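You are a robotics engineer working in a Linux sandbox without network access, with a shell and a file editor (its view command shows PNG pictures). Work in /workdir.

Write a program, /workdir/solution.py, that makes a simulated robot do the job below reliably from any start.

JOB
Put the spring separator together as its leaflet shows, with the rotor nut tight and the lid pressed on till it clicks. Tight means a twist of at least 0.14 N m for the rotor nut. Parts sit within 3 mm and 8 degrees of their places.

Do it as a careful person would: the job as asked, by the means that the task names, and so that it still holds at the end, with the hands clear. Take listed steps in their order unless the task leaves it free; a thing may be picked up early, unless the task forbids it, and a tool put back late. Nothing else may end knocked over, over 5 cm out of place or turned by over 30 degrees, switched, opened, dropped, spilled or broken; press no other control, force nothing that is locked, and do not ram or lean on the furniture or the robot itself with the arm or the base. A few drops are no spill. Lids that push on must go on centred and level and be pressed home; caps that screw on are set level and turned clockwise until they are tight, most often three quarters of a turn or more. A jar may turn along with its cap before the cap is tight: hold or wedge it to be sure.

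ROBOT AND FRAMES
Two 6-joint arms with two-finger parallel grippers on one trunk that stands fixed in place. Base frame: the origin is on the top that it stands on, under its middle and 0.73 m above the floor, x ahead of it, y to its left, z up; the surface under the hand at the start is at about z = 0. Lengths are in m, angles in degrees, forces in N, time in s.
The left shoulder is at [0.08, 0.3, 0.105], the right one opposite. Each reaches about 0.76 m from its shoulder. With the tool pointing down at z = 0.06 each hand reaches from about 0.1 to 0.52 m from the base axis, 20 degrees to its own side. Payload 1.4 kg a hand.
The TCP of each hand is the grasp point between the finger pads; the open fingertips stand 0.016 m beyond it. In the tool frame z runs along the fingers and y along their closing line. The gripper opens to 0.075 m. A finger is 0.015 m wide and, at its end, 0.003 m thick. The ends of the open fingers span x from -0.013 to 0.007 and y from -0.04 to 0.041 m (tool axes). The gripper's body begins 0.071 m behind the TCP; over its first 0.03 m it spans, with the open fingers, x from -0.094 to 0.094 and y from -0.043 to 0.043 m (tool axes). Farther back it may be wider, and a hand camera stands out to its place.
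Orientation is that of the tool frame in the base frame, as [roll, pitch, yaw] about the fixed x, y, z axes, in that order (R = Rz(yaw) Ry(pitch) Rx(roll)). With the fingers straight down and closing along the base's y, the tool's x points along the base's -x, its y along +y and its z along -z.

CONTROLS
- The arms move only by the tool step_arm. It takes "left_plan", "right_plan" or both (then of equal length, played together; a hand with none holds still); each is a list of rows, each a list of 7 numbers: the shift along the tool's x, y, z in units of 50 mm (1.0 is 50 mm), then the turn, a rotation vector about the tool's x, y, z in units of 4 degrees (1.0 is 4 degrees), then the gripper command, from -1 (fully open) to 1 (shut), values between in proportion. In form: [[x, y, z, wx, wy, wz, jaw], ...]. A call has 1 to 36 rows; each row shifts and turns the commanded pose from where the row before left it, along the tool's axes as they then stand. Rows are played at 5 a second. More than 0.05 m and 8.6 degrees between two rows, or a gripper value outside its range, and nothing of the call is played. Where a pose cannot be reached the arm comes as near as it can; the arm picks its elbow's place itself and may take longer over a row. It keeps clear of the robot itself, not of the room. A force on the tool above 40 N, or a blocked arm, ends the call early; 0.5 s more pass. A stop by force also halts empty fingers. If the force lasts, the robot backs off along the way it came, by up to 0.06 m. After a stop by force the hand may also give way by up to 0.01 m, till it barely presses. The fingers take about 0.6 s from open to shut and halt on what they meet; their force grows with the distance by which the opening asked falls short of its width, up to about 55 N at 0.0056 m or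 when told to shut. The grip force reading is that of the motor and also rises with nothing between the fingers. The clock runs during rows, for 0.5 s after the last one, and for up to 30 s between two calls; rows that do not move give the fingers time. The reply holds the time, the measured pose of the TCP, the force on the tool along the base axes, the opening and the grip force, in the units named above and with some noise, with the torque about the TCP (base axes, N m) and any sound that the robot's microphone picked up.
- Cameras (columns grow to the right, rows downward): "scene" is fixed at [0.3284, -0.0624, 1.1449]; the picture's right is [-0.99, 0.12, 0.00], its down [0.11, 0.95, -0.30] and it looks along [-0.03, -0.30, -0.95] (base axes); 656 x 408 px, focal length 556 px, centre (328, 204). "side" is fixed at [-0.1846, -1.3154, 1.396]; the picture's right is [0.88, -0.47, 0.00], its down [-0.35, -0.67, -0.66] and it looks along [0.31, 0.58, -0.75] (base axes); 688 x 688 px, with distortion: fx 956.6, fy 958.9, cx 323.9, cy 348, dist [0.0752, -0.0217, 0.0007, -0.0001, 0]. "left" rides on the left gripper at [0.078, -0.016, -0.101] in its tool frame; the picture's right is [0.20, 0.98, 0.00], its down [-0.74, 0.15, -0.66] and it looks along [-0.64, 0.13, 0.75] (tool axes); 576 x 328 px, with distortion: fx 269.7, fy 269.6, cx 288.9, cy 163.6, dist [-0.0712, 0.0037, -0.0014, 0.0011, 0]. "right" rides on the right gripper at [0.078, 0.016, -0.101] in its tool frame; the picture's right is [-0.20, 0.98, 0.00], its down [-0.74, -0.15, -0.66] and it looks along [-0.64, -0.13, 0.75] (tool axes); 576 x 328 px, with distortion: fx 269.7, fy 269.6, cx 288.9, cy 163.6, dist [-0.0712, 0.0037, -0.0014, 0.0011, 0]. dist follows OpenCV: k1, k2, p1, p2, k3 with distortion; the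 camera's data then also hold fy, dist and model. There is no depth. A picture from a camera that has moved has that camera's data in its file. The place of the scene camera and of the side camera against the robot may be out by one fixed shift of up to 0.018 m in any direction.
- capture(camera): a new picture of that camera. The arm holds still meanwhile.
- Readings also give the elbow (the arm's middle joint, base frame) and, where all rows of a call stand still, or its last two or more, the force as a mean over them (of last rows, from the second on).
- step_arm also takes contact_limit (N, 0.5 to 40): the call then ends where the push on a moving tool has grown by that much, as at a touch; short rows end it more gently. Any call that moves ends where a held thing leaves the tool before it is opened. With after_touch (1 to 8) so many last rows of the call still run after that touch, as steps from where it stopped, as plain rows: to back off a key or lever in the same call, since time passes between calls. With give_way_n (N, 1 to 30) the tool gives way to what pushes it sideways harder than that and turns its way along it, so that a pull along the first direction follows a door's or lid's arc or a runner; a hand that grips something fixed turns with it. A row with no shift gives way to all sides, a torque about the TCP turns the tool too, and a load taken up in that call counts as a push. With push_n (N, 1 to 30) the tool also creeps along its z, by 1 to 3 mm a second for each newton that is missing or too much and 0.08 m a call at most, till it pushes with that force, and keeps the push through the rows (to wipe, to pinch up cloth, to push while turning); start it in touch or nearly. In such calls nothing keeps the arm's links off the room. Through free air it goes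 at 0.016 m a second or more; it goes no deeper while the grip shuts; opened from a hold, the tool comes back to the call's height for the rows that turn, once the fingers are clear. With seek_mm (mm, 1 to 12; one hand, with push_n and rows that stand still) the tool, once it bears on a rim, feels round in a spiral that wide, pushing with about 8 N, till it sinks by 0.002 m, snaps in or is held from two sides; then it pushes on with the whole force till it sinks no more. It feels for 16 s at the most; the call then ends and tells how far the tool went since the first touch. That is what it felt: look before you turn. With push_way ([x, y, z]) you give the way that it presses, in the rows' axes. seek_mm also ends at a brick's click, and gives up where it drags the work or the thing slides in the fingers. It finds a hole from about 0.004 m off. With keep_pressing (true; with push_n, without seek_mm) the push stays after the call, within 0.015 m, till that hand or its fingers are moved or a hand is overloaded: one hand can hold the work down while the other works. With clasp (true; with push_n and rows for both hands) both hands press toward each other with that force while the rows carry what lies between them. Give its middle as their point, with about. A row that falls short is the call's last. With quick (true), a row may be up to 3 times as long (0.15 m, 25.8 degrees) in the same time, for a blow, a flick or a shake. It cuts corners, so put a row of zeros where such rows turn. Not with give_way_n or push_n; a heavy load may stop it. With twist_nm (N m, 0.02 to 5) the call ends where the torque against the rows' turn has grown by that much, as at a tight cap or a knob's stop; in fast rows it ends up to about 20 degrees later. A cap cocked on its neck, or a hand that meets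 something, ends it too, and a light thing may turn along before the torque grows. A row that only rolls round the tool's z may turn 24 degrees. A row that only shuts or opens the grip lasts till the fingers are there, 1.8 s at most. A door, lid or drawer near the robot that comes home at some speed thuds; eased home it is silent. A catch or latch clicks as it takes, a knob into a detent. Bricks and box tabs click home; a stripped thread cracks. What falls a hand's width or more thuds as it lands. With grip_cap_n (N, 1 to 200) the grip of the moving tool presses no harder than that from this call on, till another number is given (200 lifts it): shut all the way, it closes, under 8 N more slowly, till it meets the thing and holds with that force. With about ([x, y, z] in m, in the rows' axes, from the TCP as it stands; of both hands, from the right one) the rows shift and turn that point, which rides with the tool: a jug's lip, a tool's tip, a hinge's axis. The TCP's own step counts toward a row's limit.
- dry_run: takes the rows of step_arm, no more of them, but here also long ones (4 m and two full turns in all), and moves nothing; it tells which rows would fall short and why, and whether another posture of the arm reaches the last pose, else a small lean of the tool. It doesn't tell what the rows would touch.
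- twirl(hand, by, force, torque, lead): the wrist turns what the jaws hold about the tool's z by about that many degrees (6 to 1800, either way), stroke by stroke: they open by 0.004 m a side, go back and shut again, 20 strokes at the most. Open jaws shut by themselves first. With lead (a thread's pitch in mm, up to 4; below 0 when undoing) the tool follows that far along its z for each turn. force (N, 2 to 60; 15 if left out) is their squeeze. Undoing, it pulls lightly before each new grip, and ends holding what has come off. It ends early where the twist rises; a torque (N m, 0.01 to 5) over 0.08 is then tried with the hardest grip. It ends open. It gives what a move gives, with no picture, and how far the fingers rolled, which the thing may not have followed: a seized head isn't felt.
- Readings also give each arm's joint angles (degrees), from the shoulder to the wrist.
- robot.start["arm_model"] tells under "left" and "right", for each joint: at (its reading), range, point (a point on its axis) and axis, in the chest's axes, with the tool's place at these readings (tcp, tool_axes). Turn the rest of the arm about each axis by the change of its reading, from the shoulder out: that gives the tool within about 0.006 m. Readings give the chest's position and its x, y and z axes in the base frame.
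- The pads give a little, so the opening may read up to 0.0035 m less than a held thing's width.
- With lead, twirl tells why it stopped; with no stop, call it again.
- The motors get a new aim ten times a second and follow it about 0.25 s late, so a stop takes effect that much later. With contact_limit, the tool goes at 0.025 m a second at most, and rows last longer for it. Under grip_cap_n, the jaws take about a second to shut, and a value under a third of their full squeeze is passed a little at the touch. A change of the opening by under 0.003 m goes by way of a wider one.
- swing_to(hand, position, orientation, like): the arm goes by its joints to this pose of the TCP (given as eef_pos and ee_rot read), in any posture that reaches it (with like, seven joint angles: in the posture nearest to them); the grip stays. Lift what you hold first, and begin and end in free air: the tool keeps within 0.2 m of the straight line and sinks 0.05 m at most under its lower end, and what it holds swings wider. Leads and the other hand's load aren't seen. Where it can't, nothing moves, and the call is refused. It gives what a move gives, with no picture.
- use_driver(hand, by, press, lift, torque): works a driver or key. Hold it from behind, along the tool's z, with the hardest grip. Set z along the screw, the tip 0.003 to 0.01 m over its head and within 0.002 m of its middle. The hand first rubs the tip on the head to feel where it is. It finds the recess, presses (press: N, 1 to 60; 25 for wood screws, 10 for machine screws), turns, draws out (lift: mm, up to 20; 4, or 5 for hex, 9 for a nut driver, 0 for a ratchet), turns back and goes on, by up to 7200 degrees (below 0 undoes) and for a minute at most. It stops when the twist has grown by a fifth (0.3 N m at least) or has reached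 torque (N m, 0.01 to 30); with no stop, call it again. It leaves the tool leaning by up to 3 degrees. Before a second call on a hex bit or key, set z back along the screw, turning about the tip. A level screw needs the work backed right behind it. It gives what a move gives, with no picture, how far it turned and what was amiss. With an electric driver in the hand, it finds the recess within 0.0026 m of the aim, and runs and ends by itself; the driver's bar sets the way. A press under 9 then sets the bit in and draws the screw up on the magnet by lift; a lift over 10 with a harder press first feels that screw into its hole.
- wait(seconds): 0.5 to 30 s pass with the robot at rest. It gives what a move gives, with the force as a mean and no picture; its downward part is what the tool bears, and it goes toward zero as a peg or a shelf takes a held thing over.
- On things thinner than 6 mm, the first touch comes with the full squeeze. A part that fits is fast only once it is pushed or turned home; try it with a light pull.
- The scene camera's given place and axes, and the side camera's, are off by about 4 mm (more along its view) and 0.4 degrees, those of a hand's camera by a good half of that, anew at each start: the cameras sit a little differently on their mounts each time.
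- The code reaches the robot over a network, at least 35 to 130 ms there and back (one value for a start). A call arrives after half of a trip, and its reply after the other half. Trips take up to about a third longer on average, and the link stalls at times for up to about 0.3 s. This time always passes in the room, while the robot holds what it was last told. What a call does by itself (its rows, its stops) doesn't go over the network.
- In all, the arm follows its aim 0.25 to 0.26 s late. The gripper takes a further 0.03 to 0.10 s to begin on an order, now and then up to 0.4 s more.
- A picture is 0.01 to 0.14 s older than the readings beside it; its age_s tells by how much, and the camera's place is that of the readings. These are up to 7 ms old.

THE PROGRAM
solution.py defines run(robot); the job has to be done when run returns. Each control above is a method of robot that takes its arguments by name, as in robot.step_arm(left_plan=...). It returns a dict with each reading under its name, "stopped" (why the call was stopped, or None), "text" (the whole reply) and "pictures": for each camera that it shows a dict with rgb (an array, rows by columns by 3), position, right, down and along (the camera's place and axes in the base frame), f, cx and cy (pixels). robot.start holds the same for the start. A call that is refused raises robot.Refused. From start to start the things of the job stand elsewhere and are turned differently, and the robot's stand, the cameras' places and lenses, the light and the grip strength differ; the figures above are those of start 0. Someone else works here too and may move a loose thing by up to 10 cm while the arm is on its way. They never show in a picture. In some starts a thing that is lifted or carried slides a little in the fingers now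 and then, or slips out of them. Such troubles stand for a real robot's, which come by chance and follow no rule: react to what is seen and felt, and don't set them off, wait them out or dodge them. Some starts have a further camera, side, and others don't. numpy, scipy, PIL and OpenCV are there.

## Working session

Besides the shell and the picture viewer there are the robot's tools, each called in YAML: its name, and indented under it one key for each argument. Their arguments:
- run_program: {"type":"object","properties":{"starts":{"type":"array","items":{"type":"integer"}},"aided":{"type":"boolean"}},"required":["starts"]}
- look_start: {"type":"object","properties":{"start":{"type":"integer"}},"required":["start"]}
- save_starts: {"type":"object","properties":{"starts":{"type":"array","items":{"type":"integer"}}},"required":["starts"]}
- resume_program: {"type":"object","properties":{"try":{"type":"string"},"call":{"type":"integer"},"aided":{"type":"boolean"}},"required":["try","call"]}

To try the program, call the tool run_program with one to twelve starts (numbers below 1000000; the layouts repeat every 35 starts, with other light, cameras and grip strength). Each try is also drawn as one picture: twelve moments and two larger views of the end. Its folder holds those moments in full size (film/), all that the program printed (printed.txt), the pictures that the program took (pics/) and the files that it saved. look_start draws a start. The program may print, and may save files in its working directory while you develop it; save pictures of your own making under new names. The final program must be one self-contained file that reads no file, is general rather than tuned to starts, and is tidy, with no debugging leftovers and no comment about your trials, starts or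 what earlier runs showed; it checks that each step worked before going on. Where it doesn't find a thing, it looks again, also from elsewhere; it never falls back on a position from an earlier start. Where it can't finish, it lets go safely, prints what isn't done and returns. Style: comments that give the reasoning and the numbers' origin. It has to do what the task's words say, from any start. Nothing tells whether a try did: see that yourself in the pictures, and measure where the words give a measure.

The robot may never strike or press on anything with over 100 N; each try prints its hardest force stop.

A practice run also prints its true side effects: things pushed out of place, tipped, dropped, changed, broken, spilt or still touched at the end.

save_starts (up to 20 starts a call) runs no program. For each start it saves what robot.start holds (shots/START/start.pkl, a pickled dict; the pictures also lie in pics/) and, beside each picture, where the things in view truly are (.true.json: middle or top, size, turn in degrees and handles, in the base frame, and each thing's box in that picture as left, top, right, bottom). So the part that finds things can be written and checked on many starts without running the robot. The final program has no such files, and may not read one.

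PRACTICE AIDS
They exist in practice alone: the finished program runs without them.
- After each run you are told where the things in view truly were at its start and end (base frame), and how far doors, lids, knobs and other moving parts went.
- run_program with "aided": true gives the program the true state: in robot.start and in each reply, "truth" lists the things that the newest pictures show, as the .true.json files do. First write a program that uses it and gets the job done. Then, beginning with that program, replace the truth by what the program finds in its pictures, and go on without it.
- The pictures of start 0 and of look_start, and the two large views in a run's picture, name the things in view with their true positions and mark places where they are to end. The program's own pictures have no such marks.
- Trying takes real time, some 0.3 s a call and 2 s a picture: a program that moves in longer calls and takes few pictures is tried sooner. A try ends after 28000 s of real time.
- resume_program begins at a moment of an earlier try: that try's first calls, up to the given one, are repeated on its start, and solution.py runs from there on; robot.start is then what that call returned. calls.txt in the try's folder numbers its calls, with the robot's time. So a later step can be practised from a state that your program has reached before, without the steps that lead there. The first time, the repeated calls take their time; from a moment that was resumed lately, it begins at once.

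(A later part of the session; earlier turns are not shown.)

```bash
cd /workdir; ls -la . src dev runs; wc -l src/*.py; cat src/p1_math.py src/p2_shapes.py
```

```text
.:
total 92
drwxr-xr-x  8 agent agent  4096 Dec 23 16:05 .
drwxr-xr-x 22 root  root   4096 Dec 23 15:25 ..
drwxr-xr-x  2 agent agent  4096 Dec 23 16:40 dev
drwxr-xr-x  2 agent agent  4096 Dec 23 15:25 pics
drwxr-xr-x  7 agent agent  4096 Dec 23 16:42 runs
drwxr-xr-x 37 agent agent  4096 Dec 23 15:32 shots
-rw-r--r--  1 agent agent 58413 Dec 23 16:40 solution.py
drwxr-xr-x  2 agent agent  4096 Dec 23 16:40 src
drwxr-xr-x  3 agent agent  4096 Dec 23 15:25 start0

dev:
total 104360
drwxr-xr-x 2 agent agent     4096 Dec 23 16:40 .
drwxr-xr-x 8 agent agent     4096 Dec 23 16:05 ..
-rw-r--r-- 1 agent agent     9562 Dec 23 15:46 Cs5.pkl
-rw-r--r-- 1 agent agent     2600 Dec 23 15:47 ba.py
-rw-r--r-- 1 agent agent    13754 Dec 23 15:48 ba5.pkl
-rw-r--r-- 1 agent agent    13994 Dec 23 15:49 ba5b.pkl
-rw-r--r-- 1 agent agent     1334 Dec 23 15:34 base0.py
-rwxr-xr-x 1 agent agent       87 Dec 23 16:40 build.sh
-rw-r--r-- 1 agent agent     5550 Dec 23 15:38 core0.py
-rw-r--r-- 1 agent agent     2465 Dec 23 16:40 exp1.py
-rw-r--r-- 1 agent agent     1666 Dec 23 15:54 grip0.py
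-rw-r--r-- 1 agent agent      961 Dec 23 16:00 grip1.py
-rw-r--r-- 1 agent agent  1908265 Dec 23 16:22 hues.pkl
-rw-r--r-- 1 agent agent     1825 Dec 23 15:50 kerr.py
-rw-r--r-- 1 agent agent     1619 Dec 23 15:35 kin.py
-rw-r--r-- 1 agent agent      967 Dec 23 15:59 lay.py
-rw-r--r-- 1 agent agent  3300690 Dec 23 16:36 m.png
-rw-r--r-- 1 agent agent  4008635 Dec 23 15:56 m2.png
-rw-r--r-- 1 agent agent     6510 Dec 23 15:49 model1.py
-rw-r--r-- 1 agent agent      646 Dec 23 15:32 mont.py
-rw-r--r-- 1 agent agent  4958418 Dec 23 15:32 sc0.png
-rw-r--r-- 1 agent agent  4995348 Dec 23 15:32 sc1.png
-rw-r--r-- 1 agent agent  4575687 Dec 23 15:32 sc2.png
-rw-r--r-- 1 agent agent      461 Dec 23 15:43 show.py
-rw-r--r-- 1 agent agent    58413 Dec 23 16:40 sol.py
-rw-r--r-- 1 agent agent      818 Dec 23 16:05 t1.py
-rw-r--r-- 1 agent agent      416 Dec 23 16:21 t2.py
-rw-r--r-- 1 agent agent     1675 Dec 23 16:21 t3.py
-rw-r--r-- 1 agent agent 82893721 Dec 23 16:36 t4.pkl
-rw-r--r-- 1 agent agent     1779 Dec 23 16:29 t4.py
-rw-r--r-- 1 agent agent     1052 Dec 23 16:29 t4b.py
-rw-r--r-- 1 agent agent      863 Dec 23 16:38 t5.py
-rw-r--r-- 1 agent agent     1522 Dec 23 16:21 util.py
-rw-r--r-- 1 agent agent     5986 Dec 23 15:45 vis0.py

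runs:
total 28
drwxr-xr-x 7 agent agent 4096 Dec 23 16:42 .
drwxr-xr-x 8 agent agent 4096 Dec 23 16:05 ..
drwxr-xr-x 3 agent agent 4096 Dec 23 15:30 002_start1
drwxr-xr-x 4 agent agent 4096 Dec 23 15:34 004_start1
drwxr-xr-x 4 agent agent 4096 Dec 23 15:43 005_start5
drwxr-xr-x 4 agent agent 4096 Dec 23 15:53 006_start12
drwxr-xr-x 4 agent agent 4096 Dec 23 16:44 007_start2

src:
total 80
drwxr-xr-x 2 agent agent  4096 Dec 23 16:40 .
drwxr-xr-x 8 agent agent  4096 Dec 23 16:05 ..
-rw-r--r-- 1 agent agent  2500 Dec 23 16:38 p1_math.py
-rw-r--r-- 1 agent agent  8789 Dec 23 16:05 p2_shapes.py
-rw-r--r-- 1 agent agent 14536 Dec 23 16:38 p3_view.py
-rw-r--r-- 1 agent agent 11323 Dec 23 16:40 p4_arm.py
-rw-r--r-- 1 agent agent  6217 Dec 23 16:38 p5_world.py
-rw-r--r-- 1 agent agent  6783 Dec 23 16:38 p6_look.py
-rw-r--r-- 1 agent agent  4819 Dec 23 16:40 p7_plan.py
-rw-r--r-- 1 agent agent   981 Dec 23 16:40 p9_debug.py
   88 src/p1_math.py
  190 src/p2_shapes.py
  263 src/p3_view.py
  226 src/p4_arm.py
  130 src/p5_world.py
  121 src/p6_look.py
   81 src/p7_plan.py
   29 src/p9_debug.py
 1128 total
"""Put the spring separator together: cup, rotor, nut, drum, gate, lid, hopper.

The program keeps a model of every part and fits it to the edges in its
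pictures. The same fits tell how far each arm truly is from its readings, which
is what lets it enter fits of under a millimetre.

Lengths are in mm and angles in degrees, except in the calls to the robot.
Poses are 4 x 4 matrices; most helpers also take stacks of them.
"""
from functools import cached_property
from typing import NamedTuple

import cv2
import numpy as np
from scipy.spatial import ConvexHull
from scipy.spatial.transform import Rotation

X, Y, Z = np.eye(3)


class Setback(Exception):
    """A step did not work; the caller may look again and retry."""


# ---------------------------------------------------------------- poses

def motion(twist):
    """The pose with this shift (first three) and rotation vector (last three)."""
    twist = np.asarray(twist, float)
    T = np.zeros(twist.shape[:-1] + (4, 4))
    turns = Rotation.from_rotvec(twist[..., 3:].reshape(-1, 3), degrees=True)
    T[..., :3, :3] = turns.as_matrix().reshape(twist.shape[:-1] + (3, 3))
    T[..., :3, 3] = twist[..., :3]
    T[..., 3, 3] = 1
    return T


def twist_of(T):
    turns = Rotation.from_matrix(T[..., :3, :3].reshape(-1, 3, 3)).as_rotvec(degrees=True)
    return np.concatenate([T[..., :3, 3], turns.reshape(T.shape[:-2] + (3,))], -1)


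def shift(by):
    by = np.asarray(by, float)
    return motion(np.concatenate([by, 0 * by], -1))


def turn(axis, angle):
    by = np.asarray(angle, float)[..., None] * axis
    return motion(np.concatenate([0 * by, by], -1))


def frame(axes, metres):
    """The pose with these three axes (rounded, so made square again) at this place."""
    T = shift(1000 * np.asarray(metres))
    T[:3, :3] = Rotation.from_matrix(np.transpose(axes)).as_matrix()
    return T


def inverse(T):
    return np.linalg.inv(T)


def apply(T, points):
    return points @ np.swapaxes(T[..., :3, :3], -1, -2) + T[..., None, :3, 3]


def length(v):
    return np.linalg.norm(v, axis=-1)


def unit(v):
    return v / np.maximum(length(v), 1e-12)[..., None]


def angle_between(a, b):
    return np.degrees(np.arccos(np.clip((a * b).sum(-1), -1, 1)))


def between(A, B, parts):
    """Poses on the straight way from A to B, at these parts of it."""
    step = twist_of(inverse(A) @ B)
    return A @ motion(np.multiply.outer(parts, step))


DOWN = turn(Y, 180)  # fingers down, closing along y, the camera toward -x


# ---------------------------------------------------------------- shapes

class Shape:
    """Turned profiles and convex blocks, with points along their sharp edges."""

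    def __init__(self, pitch=2.0):
        self.pitch = pitch
        self.points, self.tangents = np.zeros((0, 3)), np.zeros((0, 3))
        self.cones = np.zeros((0, 6))  # centre x, y, then r, z at both ends
        self.profiles, self.blocks = [], []
        self.low, self.high = np.full(3, np.inf), np.full(3, -np.inf)

    def _edge(self, points, tangents):
        self.points = np.vstack([self.points, points])
        self.tangents = np.vstack([self.tangents, np.broadcast_to(tangents, points.shape)])

    def _enclose(self, corners):
        self.low = np.minimum(self.low, np.min(corners, 0))
        self.high = np.maximum(self.high, np.max(corners, 0))

    def lines(self, corners):
        for a, b in zip(np.array(corners[:-1], float), np.array(corners[1:], float)):
            n = max(1, round(length(b - a) / self.pitch))
            self._edge(a + np.outer((np.arange(n) + 0.5) / n, b - a), unit(b - a))
        return self

    def loop(self, corners):
        return self.lines(corners + corners[:1])

    def turned(self, profile, at=(0, 0), smooth=(), gap=0):
        """A closed (r, z) profile; its corners are edges, but for `smooth` ones and a `gap` toward +x."""
        self.profiles.append((np.array(at), np.array(profile, float)))
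        for i, ((r, z), end) in enumerate(zip(profile, profile[1:] + profile[:1])):
            self._enclose([(at[0] - r, at[1] - r, z), (at[0] + r, at[1] + r, z)])
            if r or end[0]:
                self.cones = np.vstack([self.cones, [*at, r, z, *end]])
            if r and i not in smooth:
                n = max(12, round(2 * np.pi * r / self.pitch))
                a = np.radians(gap + (360 - 2 * gap) * (np.arange(n) + 0.5) / n)
                self._edge(np.c_[at[0] + r * np.cos(a), at[1] + r * np.sin(a), z + 0 * a],
                           np.c_[-np.sin(a), np.cos(a), 0 * a])
        return self

    def block(self, corners):
        self._enclose(corners)
        self.blocks.append(np.unique(ConvexHull(corners).equations.round(6), axis=0))
        return self

    def box(self, xs, ys, zs, yaw=0):
        corners = apply(turn(Z, yaw), np.array([(x, y, z) for x in xs for y in ys for z in zs], float))
        for i in range(8):
            for bit in (1, 2, 4):
                if not i & bit:
                    self.lines([corners[i], corners[i + bit]])
        return self.block(corners)

    @property
    def middle(self):
        return (self.low + self.high) / 2

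    @property
    def radius(self):
        return length(self.high - self.low) / 2

    def edges(self, eye):
        """The sharp edges and the flanks of the round walls, as seen from `eye`."""
        points, tangents = [self.points], [self.tangents]
        for x, y, r0, z0, r1, z1 in self.cones[self.cones[:, 5] - self.cones[:, 3] > 2]:
            slope = (r1 - r0) / (z1 - z0)
            cosine = (r0 + slope * (eye[2] - z0)) / np.hypot(eye[0] - x, eye[1] - y)
            if abs(cosine) < 1:
                z = np.arange(z0 + self.pitch / 2, z1, self.pitch) - z0
                for a in np.arctan2(eye[1] - y, eye[0] - x) + np.arccos(cosine) * np.array([-1, 1]):
                    out = np.array([np.cos(a), np.sin(a), 0])
                    points.append([x, y, z0] + r0 * out + np.outer(z, Z + slope * out))
                    tangents.append(np.tile(unit(Z + slope * out), (len(z), 1)))
        return np.vstack(points), np.vstack(tangents)

    def hides(self, eye, points):
        """Which points have this shape between them and the eye."""
        way, far = unit(points - eye), length(points - eye) - 0.8
        hidden = np.zeros(len(points), bool)
        with np.errstate(all='ignore'):
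            for x, y, r0, z0, r1, z1 in self.cones:
                ex, ey = eye[0] - x, eye[1] - y
                if z0 == z1:
                    t = (z0 - eye[2]) / way[:, 2]
                    r = np.hypot(ex + t * way[:, 0], ey + t * way[:, 1])
                    hidden |= (t > 0) & (t < far) & ((r - r0) * (r - r1) < 0)
                    continue
                slope = (r1 - r0) / (z1 - z0)
                r = r0 + slope * (eye[2] - z0)
                a = 1 - (1 + slope ** 2) * way[:, 2] ** 2
                b = way @ [ex, ey, -slope * r]
                root = np.sqrt(b * b - a * (ex * ex + ey * ey - r * r))
                for t in ((-b - root) / a, (-b + root) / a):
                    z = eye[2] + t * way[:, 2]
                    hidden |= (t > 0) & (t < far) & ((z - z0) * (z - z1) < 0)
            for planes in self.blocks:
                slant = way @ planes[:, :3].T
                t = -(planes[:, :3] @ eye + planes[:, 3]) / slant
                enter, leave = np.where(slant < 0, t, 0).max(1), np.where(slant > 0, t, np.inf).min(1)
                hidden |= (enter < leave) & (enter < far)
        return hidden

    def distance(self, points):
        """How far the points are outside the shape (negative inside)."""
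        best = np.full(len(points), np.inf)
        for at, a in self.profiles:
            p = np.c_[length(points[:, :2] - at), points[:, 2]][:, None] - a
            side = np.roll(a, -1, 0) - a
            along = np.clip((p * side).sum(-1) / (side * side).sum(-1), 0, 1)
            crosses = (p[..., 1] >= 0) != (p[..., 1] >= side[:, 1])
            left = (side[:, 0] * p[..., 1] - side[:, 1] * p[..., 0]) * side[:, 1] > 0
            inside = (crosses & left).sum(1) % 2
            best = np.minimum(best, length(p - along[..., None] * side).min(1) * (1 - 2 * inside))
        for planes in self.blocks:
            d = points @ planes[:, :3].T + planes[:, 3]
            best = np.minimum(best, length(np.maximum(d, 0)) + np.minimum(d.max(1), 0))
        return best


# The sizes were measured on the parts by fitting these models to close pictures
# from many sides. Each model stands upright, with z = 0 at its foot.

def base_shape():
    """The origin is under the shaft; +x points to the cup's ring and the notch."""
    s = Shape().box((-54.2, 134.2), (-51.6, 51.6), (0, 5.5))
    s.turned([(0, 5.5), (47, 5.5), (47, 78), (42.7, 78), (41, 76), (41, 70), (0, 70)], smooth=(4,), gap=12)
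    for y in (-1, 1):
        s.lines([(41.9, 8.1 * y, 78), (46.2, 8.9 * y, 78)])
        for x in (-45.3, 125.3):
            s.turned([(0, 5.5), (3.5, 5.5), (3.5, 8.5), (0, 8.5)], at=(x, 42.7 * y), smooth=(1,))
    s.turned([(26, 5.5), (30.5, 5.5), (30.5, 12), (27.5, 12), (26, 10)], at=(98, 0), smooth=(3,))
    s.turned([(0, 70), (9, 70), (9, 73), (0, 73)])
    s.box((-4, 4), (-4, 4), (73, 95))
    return s.turned([(0, 95), (3, 95), (3, 108.8), (0, 108.8)])


def cup_shape():
    return Shape().turned([(0, 0), (24.6, 0), (27.5, 55), (24.4, 55), (21.5, 3), (0, 3)], smooth=(4,))


def rotor_shape():
    s = Shape(1.5).turned([(0, 0), (32, 0), (32, 3.9), (10, 3.9), (10, 25.8), (0, 25.8)])
    s.loop([(4.36 * x, 4.36 * y, 25.8) for x, y in ((1, 1), (-1, 1), (-1, -1), (1, -1))])
    for yaw in (0, 90, 180, 270):
        s.box((9, 30.9), (-1.4, 1.4), (3.9, 12.7), yaw)
    return s


def nut_shape():
    return Shape(1.2).turned([(3.1, 0), (11.8, 0), (11.8, 13.7), (3.1, 13.7)], smooth=(0,))


def drum_shape():
    """+x runs along the chute; the key sits under its root."""
    s = Shape().turned([(37.5, 0), (40, 0), (40, 62), (37.5, 62)])
    s.box((38, 104), (-12, 12), (26, 47.5)).box((38, 47.1), (-6.6, 6.6), (0, 14))
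    return s.loop([(68 + 2.2 * x, 9.1 * y, 47.5) for x, y in ((1, 1), (-1, 1), (-1, -1), (1, -1))])


def gate_shape():
    """The blade is thin along x and has an eye near its end."""
    s = Shape(1.2).box((-5.6, 5.6), (-10.8, 10.8), (21.7, 37)).box((-1.5, 1.5), (-8.3, 8.3), (0, 21.7))
    for x in (-1.5, 1.5):
        s.loop([(x, 3.3 * np.cos(a), 6.3 + 3.3 * np.sin(a)) for a in np.arange(12) * np.pi / 6])
    return s


def lid_shape():
    return Shape().turned([(11.3, 0), (36, 0), (36, 7.2), (42, 7.2), (42, 11), (16, 11), (16, 27),
                           (12.5, 27), (11.3, 25.4)], smooth=(0, 2, 7))


def hopper_shape():
    return Shape(1.5).turned([(7.6, 0), (10.2, 0), (10.2, 14.5), (14.8, 14.5), (14.8, 18.6), (28, 36),
                              (28, 46), (24.9, 46), (24.9, 36), (7.6, 18.9)], smooth=(0, 2, 4))


def rest_shape():
    return Shape().box((-19.8, 19.8), (1.75, 17.9), (0, 13.8)).box((-19.8, 19.8), (-17.9, -1.75), (0, 13.8))


def leaflet_shape():
    """An A3 sheet that leans back toward +x on its stand; the origin is under its lower edge."""
    sheet = [(0, -210, 1), (0, 210, 1), (135, 210, 265), (135, -210, 265)]
    return Shape(8).loop(sheet).block(sheet + [(193, -210, 0), (193, 210, 0)])
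```

```bash
cd /workdir; cat src/p3_view.py
```

```text
# ---------------------------------------------------------------- pictures

# Colours as log(red / green), log(blue / green) and log(green), each less the
# table's in the same picture, which takes out the camera's cast and exposure.
# Each entry holds the middle and the spread of the three.
COLOURS = {
    'blue': ((-0.72, 0.82, -0.6), (0.22, 0.16, 0.8)),
    'orange': ((0.46, -0.65, -0.25), (0.12, 0.35, 0.6)),
    'grey': ((-0.23, 0.27, 0.05), (0.035, 0.045, 0.3)),
    'steel': ((-0.20, 0.24, 0.3), (0.045, 0.055, 0.33)),
    'cream': ((-0.16, 0.135, 0.35), (0.03, 0.04, 0.3)),
    'black': ((-0.18, 0.24, -0.72), (0.055, 0.07, 0.28)),
    'paper': ((-0.20, 0.21, 0.55), (0.04, 0.05, 0.25)),
    'wood': ((0.08, -0.12, -0.15), (0.025, 0.05, 0.4)),
}
FAR = 3000.0  # beyond everything on the table


class View:
    """One picture, taken by `rig` at `joints`. A `pose` is in the camera's frame, a `place` in the base frame."""

    def __init__(self, picture, rig, joints):
        self.rig, self.joints = rig, joints
        self.rgb = picture['rgb'].astype(np.float32)
        self.size = np.array(self.rgb.shape[1::-1])
        self.focal = np.array([picture['f'], picture.get('fy', picture['f'])])
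        self.centre = np.array([picture['cx'], picture['cy']]) - 0.5  # counted from a pixel's middle
        self.lens = np.array(picture.get('dist', np.zeros(5)), float)
        self.robot_depth = np.full(self.rgb.shape[:2], FAR, np.float32)
        self.tints = {}
        self.refresh()

    def refresh(self):
        """Take up what has been learnt of the camera's errors."""
        self.pose = self.rig.camera(self.joints, self.rig.errors)
        self.from_base = inverse(self.pose)

    def project(self, points):
        depth = np.where(points[..., 2] > 10, points[..., 2], np.nan)
        x, y = points[..., 0] / depth, points[..., 1] / depth
        k1, k2, p1, p2, k3 = self.lens
        r = x * x + y * y
        gain = np.where(r < 3, 1 + r * (k1 + r * (k2 + r * k3)), np.nan)  # the lens model folds back far out
        return np.stack([x * gain + 2 * p1 * x * y + p2 * (r + 2 * x * x),
                         y * gain + 2 * p2 * x * y + p1 * (r + 2 * y * y)], -1) * self.focal + self.centre

    def rays(self, pixels):
        flat = ((np.asarray(pixels, float) - self.centre) / self.focal).reshape(-1, 1, 2)
        flat = cv2.undistortPoints(flat, np.eye(3), self.lens).reshape(-1, 2)
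        return unit(np.c_[flat, np.ones(len(flat))])

    def shows(self, points):
        """Which points lie in the picture and not behind the robot."""
        pixels = np.nan_to_num(self.project(points), nan=-1)
        inside = ((pixels > 3) & (pixels < self.size - 4)).all(-1)
        u, v = np.round(pixels * inside[:, None]).astype(int).T
        return inside & (length(points) < self.robot_depth[v, u])

    def cover_balls(self, centres, radii):
        pixels, far = self.project(centres), length(centres)
        for i in np.argsort(-far):
            if far[i] > 2 * radii[i] and np.isfinite(pixels[i]).all():
                size = radii[i] * self.focal[0] / centres[i, 2]
                cv2.circle(self.robot_depth, tuple(pixels[i].astype(int)), int(size) + 1, float(far[i]), -1)

    def cover_block(self, corners, margin):
        pixels = self.project(corners)
        outline = cv2.convexHull(pixels[np.isfinite(pixels).all(1)].astype(np.int32))
        cv2.fillConvexPoly(self.robot_depth, outline, 0)
        cv2.polylines(self.robot_depth, [outline], True, 0, 2 * margin)

    @cached_property
    def sharp(self):
        """Log brightness, so that an edge counts the same in shade and in sun; 20 keeps the grain of black down."""
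        return np.log(cv2.GaussianBlur(self.rgb, (0, 0), 0.6) + 20)

    @cached_property
    def hues(self):
        red, green, blue = np.moveaxis(np.log(cv2.GaussianBlur(self.rgb, (0, 0), 0.9) + 8), -1, 0)
        hues = np.dstack([red - green, blue - green, green])
        spots = apply(self.from_base, TABLE_GRID)
        u, v = np.round(self.project(spots[self.shows(spots)])).astype(int).T
        found = hues[v, u]
        brown = found[(found[:, 0] - found[:, 1] > 0.3) & (np.abs(found[:, 0] - 0.25) < 0.2)]
        return hues - (np.median(brown, 0) if len(brown) > 10 else (0.25, -0.33, 4.7))

    def tint(self, colour):
        """From 0 to 1, how well each pixel has this colour."""
        if colour not in self.tints:
            middle, spread = np.float32(COLOURS[colour])
            off = (((self.hues - middle) / spread) ** 2).sum(-1)
            self.tints[colour] = np.float32((self.robot_depth == FAR) / (1 + (off / 6) ** 3))
        return self.tints[colour]

    @cached_property
    def ridges(self):
        """From 0 to 1, how clearly an edge crosses each pixel, for eight directions of its normal."""
        image = cv2.GaussianBlur(self.sharp, (0, 0), 0.7)
        gx, gy = cv2.Sobel(image, -1, 1, 0) / 8, cv2.Sobel(image, -1, 0, 1) / 8
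        slopes = np.float32([length(gx * np.cos(a) + gy * np.sin(a)) for a in np.arange(8) * np.pi / 8])
        clear = np.maximum(slopes - np.roll(slopes, 4, 0), 0)
        return clear / (clear + 0.04)

    def outline(self, shape, pose, others):
        """The edge points to be seen: on the shape, in the picture, their normals there, and their share of all."""
        eye = inverse(pose)[:3, 3]
        points, tangents = shape.edges(eye)
        # Points closer than two pixels would only repeat each other.
        stride = max(1, round(2 * length(eye - shape.middle) / (shape.pitch * self.focal[0])))
        points, tangents = points[::stride], tangents[::stride]
        keep = np.flatnonzero(~shape.hides(eye, points))
        whole = max(len(keep), 1)
        keep = keep[self.shows(apply(pose, points[keep]))]
        keep = keep[~hidden_by(others, apply(pose, points[keep]))]
        pixels = self.project(apply(pose, points[keep]))
        along = unit(self.project(apply(pose, points[keep] + 0.1 * tangents[keep])) - pixels)
        return points[keep], pixels, np.c_[-along[:, 1], along[:, 0]], len(keep) / whole

    def slopes(self, pose, points, twists):
        """How the points' pixels move with each twist."""
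        return 100 * (self.project(apply(pose @ motion(0.01 * twists), points)) - self.project(apply(pose, points)))

    def sweep(self, thing, pose, others, ways):
        """Slide the model to and fro by two twists; gives the best score (0 to 1) and the pose that has it."""
        points, pixels, normals, share = self.outline(thing.shape, pose, others)
        if len(points) < 12:
            return 0.0, pose
        some = slice(None, None, 1 + len(points) // 150)
        points, pixels, normals = points[some], pixels[some], normals[some]
        slopes = np.nan_to_num(self.slopes(pose, points, ways))
        first, second = (np.linspace(-1, 1, 2 * int(np.clip(length(slope).mean() / 2, 3, 30)) + 1)  # 2 px steps
                         for slope in slopes)
        moves = first[:, None, None, None] * slopes[0] + second[:, None, None] * slopes[1]

        def sample(maps, layer, at):
            u, v = np.moveaxis((moves + at + 0.5).astype(np.int32), -1, 0)
            return maps[layer, np.clip(v, 0, self.size[1] - 1), np.clip(u, 0, self.size[0] - 1)]

        # The thing's colour should be on the model beside each edge, and not off it.
        back, sides = inverse(pose), (pixels + 2 * normals, pixels - 2 * normals)
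        on = thing.shape.hides(back[:3, 3], apply(back, FAR * self.rays(np.vstack(sides))))
        tints = np.concatenate([sample(self.tint(thing.colour)[None], 0, side) for side in sides], -1)
        colour = tints @ np.where(on, 1 / max(on.sum(), 1), -0.7 / max((~on).sum(), 1))
        way = np.round(np.arctan2(normals[:, 1], normals[:, 0]) * 8 / np.pi).astype(int) % 8
        score = 0.65 * sample(self.ridges, way, pixels).mean(-1) + 0.35 * colour
        i, j = np.unravel_index(score.argmax(), score.shape)
        return float(score.max()) * min(1, 0.6 + share), pose @ motion(first[i] * ways[0] + second[j] * ways[1])

    def find_on_table(self, thing, place, others, reach, swing):
        """The best score and place within `reach` and a turn of `swing`, in ever finer rounds."""
        size = thing.shape.radius * self.focal[0] / length(self.pose[:3, 3] - place[:3, 3])
        step = np.clip(300 / size, 2, 15)  # moves the model's rim by five pixels
        near = 4 * thing.shape.radius / size
        for reach, swing, step in ((reach, swing, 3 * step), (max(reach / 3, near), swing, step),
                                   (near, 0.7 * step, step / 3)):
            count = int(min(swing, thing.period / 2) / step + 0.5)
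            pivot = shift((place @ inverse(thing.lies))[:3, 3])
            turned = pivot @ turn(Z, step * np.arange(-count, count + 1)) @ inverse(pivot) @ place
            score, pose = best_of(self.sweep(thing, self.from_base @ T, others, np.c_[reach * T[:2, :3], np.zeros((2, 3))])
                                  for T in turned)
            place = self.pose @ pose
        return score, place

    def find_near(self, thing, pose, others, doubt):
        """The best fit within three standard deviations; `doubt` is the pose's covariance in the thing's frame."""
        points, _, normals, _ = self.outline(thing.shape, pose, others)
        if len(points) < 12:
            return None
        # Search along the ways of being wrong that move the edges most.
        root = np.linalg.cholesky(doubt)
        moves = np.nan_to_num((self.slopes(pose, points, root.T) * normals).sum(-1))
        ways, sizes, _ = np.linalg.svd(moves, full_matrices=False)
        ways, pixels = 3 * (root @ ways).T, 3 * sizes / np.sqrt(len(points))
        for share, pair, outer in ((1, [0, 1], 2), (0.4, [0, 1], 3), (0.4, [2, 3], 4), (0.15, [0, 1], 5)):
            count = int(min(share * pixels[outer] / 2.5, 5))
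            score, pose = best_of(self.sweep(thing, pose @ motion(share * t * ways[outer]), others, share * ways[pair])
                                  for t in np.arange(-count, count + 1) / max(count, 1))
            if pixels[0] < 8:
                break
        return self.align(thing, pose, others, doubt, score)

    def blobs(self, thing, others):
        """Places on the table with much of the thing's colour, the best first."""
        xs, ys = (np.arange(TABLE_GRID[0, i], TABLE_GRID[-1, i], 4) for i in (0, 1))
        height = apply(thing.lies, thing.shape.middle[None])[0, 2]
        spots = np.stack(np.meshgrid(xs, ys, height, indexing='ij'), -1).reshape(-1, 3)
        points = apply(self.from_base, spots)
        clear = np.flatnonzero(self.shows(points))
        clear = clear[~hidden_by(others, points[clear])]
        u, v = np.round(self.project(points[clear])).astype(int).T
        plan = np.zeros((len(xs), len(ys)), np.float32)
        plan.flat[clear] = self.tint(thing.colour)[v, u]
        size = thing.shape.radius / 4
        plan = cv2.GaussianBlur(plan, (0, 0), 0.4 * size) - 0.7 * cv2.GaussianBlur(plan, (0, 0), size)
        window = np.ones((2 * int(0.7 * size) + 1,) * 2)
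        peaks = np.flatnonzero((plan == cv2.dilate(plan, window)) & (plan > 0.08))
        return spots[peaks[np.argsort(-plan.flat[peaks])]] * [1, 1, 0]

    def nearest_edges(self, pixels, normals, width):
        """How far along each normal the likeliest edge lies, and how strong it is."""
        t = np.arange(-np.ceil(2.5 * width) - 1, np.ceil(2.5 * width) + 1.01, 0.5)
        profile = 0
        for aside in (-1, 0, 1):
            grid = np.float32((pixels + aside * normals[:, ::-1] * [-1, 1])[:, None] + t[:, None] * normals[:, None])
            profile = profile + cv2.remap(self.sharp, grid, None, cv2.INTER_LINEAR, borderMode=cv2.BORDER_REPLICATE)
        # Back from the log: an edge lies where the plain brightness is half way.
        level = np.exp(profile / 3)
        slope = length((level[:, 2:] - level[:, :-2]) / level.mean(1, keepdims=True))
        before, peak, after, t = slope[:, :-2], slope[:, 1:-1], slope[:, 2:], t[2:-2]
        merit = np.where((peak >= before) & (peak > after), np.sqrt(peak) * np.exp(-0.5 * (t / width) ** 2), 0)
        pick = np.arange(len(pixels)), merit.argmax(1)
        found = merit[pick] > 0
        bend = np.minimum(before[pick] - 2 * peak[pick] + after[pick], -1e-9)
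        return t[pick[1]] + 0.25 * found * (before[pick] - after[pick]) / bend, peak[pick] * found

    def align(self, thing, pose, others, doubt, score):
        """Pull the model onto the picture's edges, to a fraction of a pixel."""
        start, firmness = pose, inverse(doubt)
        for width in (2, 1.5, 1.2, 1, 1):
            points, pixels, normals, share = self.outline(thing.shape, pose, others)
            if len(points) < 12:
                return None
            gaps, strength = self.nearest_edges(pixels, normals, width)
            J = np.nan_to_num((self.slopes(pose, points, np.eye(6)) * normals).sum(-1).T)
            step, home = np.zeros(6), twist_of(inverse(pose) @ start)
            for _ in range(4):
                weight = np.minimum(strength / 0.12, 1) / (1 + ((gaps - J @ step) / (0.5 * width)) ** 2) / width ** 2
                H, b = J.T @ (J * weight[:, None]), J.T @ (weight * gaps)
                step = np.linalg.solve(H + firmness, b + firmness @ home)
            pose = pose @ motion(step)
        matched = np.mean((np.abs(gaps - J @ step) < 0.7) & (strength > 0.03))
        return Fit(self, pose, H, b - H @ step, score * matched, share)


class Fit(NamedTuple):
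    view: View
    pose: np.ndarray
    H: np.ndarray   # what the edges alone say: a twist x from this pose costs x'Hx - 2b'x
    b: np.ndarray
    merit: float    # right fits have 0.5 to 0.8, wrong ones seldom over 0.35
    share: float    # how much of the thing is in view


def best_of(scored):
    return max(scored, key=lambda pair: pair[0])


def hidden_by(others, points):
    """Which points (camera frame) lie behind one of the other (shape, pose) pairs."""
    hidden, ways = np.zeros(len(points), bool), unit(points)
    for shape, pose in others:
        middle = apply(pose, shape.middle[None])[0]
        near = length(np.cross(ways, middle)) < shape.radius
        if near.any():
            back = inverse(pose)
            hidden[near] |= shape.hides(back[:3, 3], apply(back, points[near]))
    return hidden


# The part of the table that the two arms can reach, every 20 mm.
TABLE_GRID = np.array([(x, y, 0.0) for x in range(0, 661, 20) for y in range(-720, 501, 20)])
```

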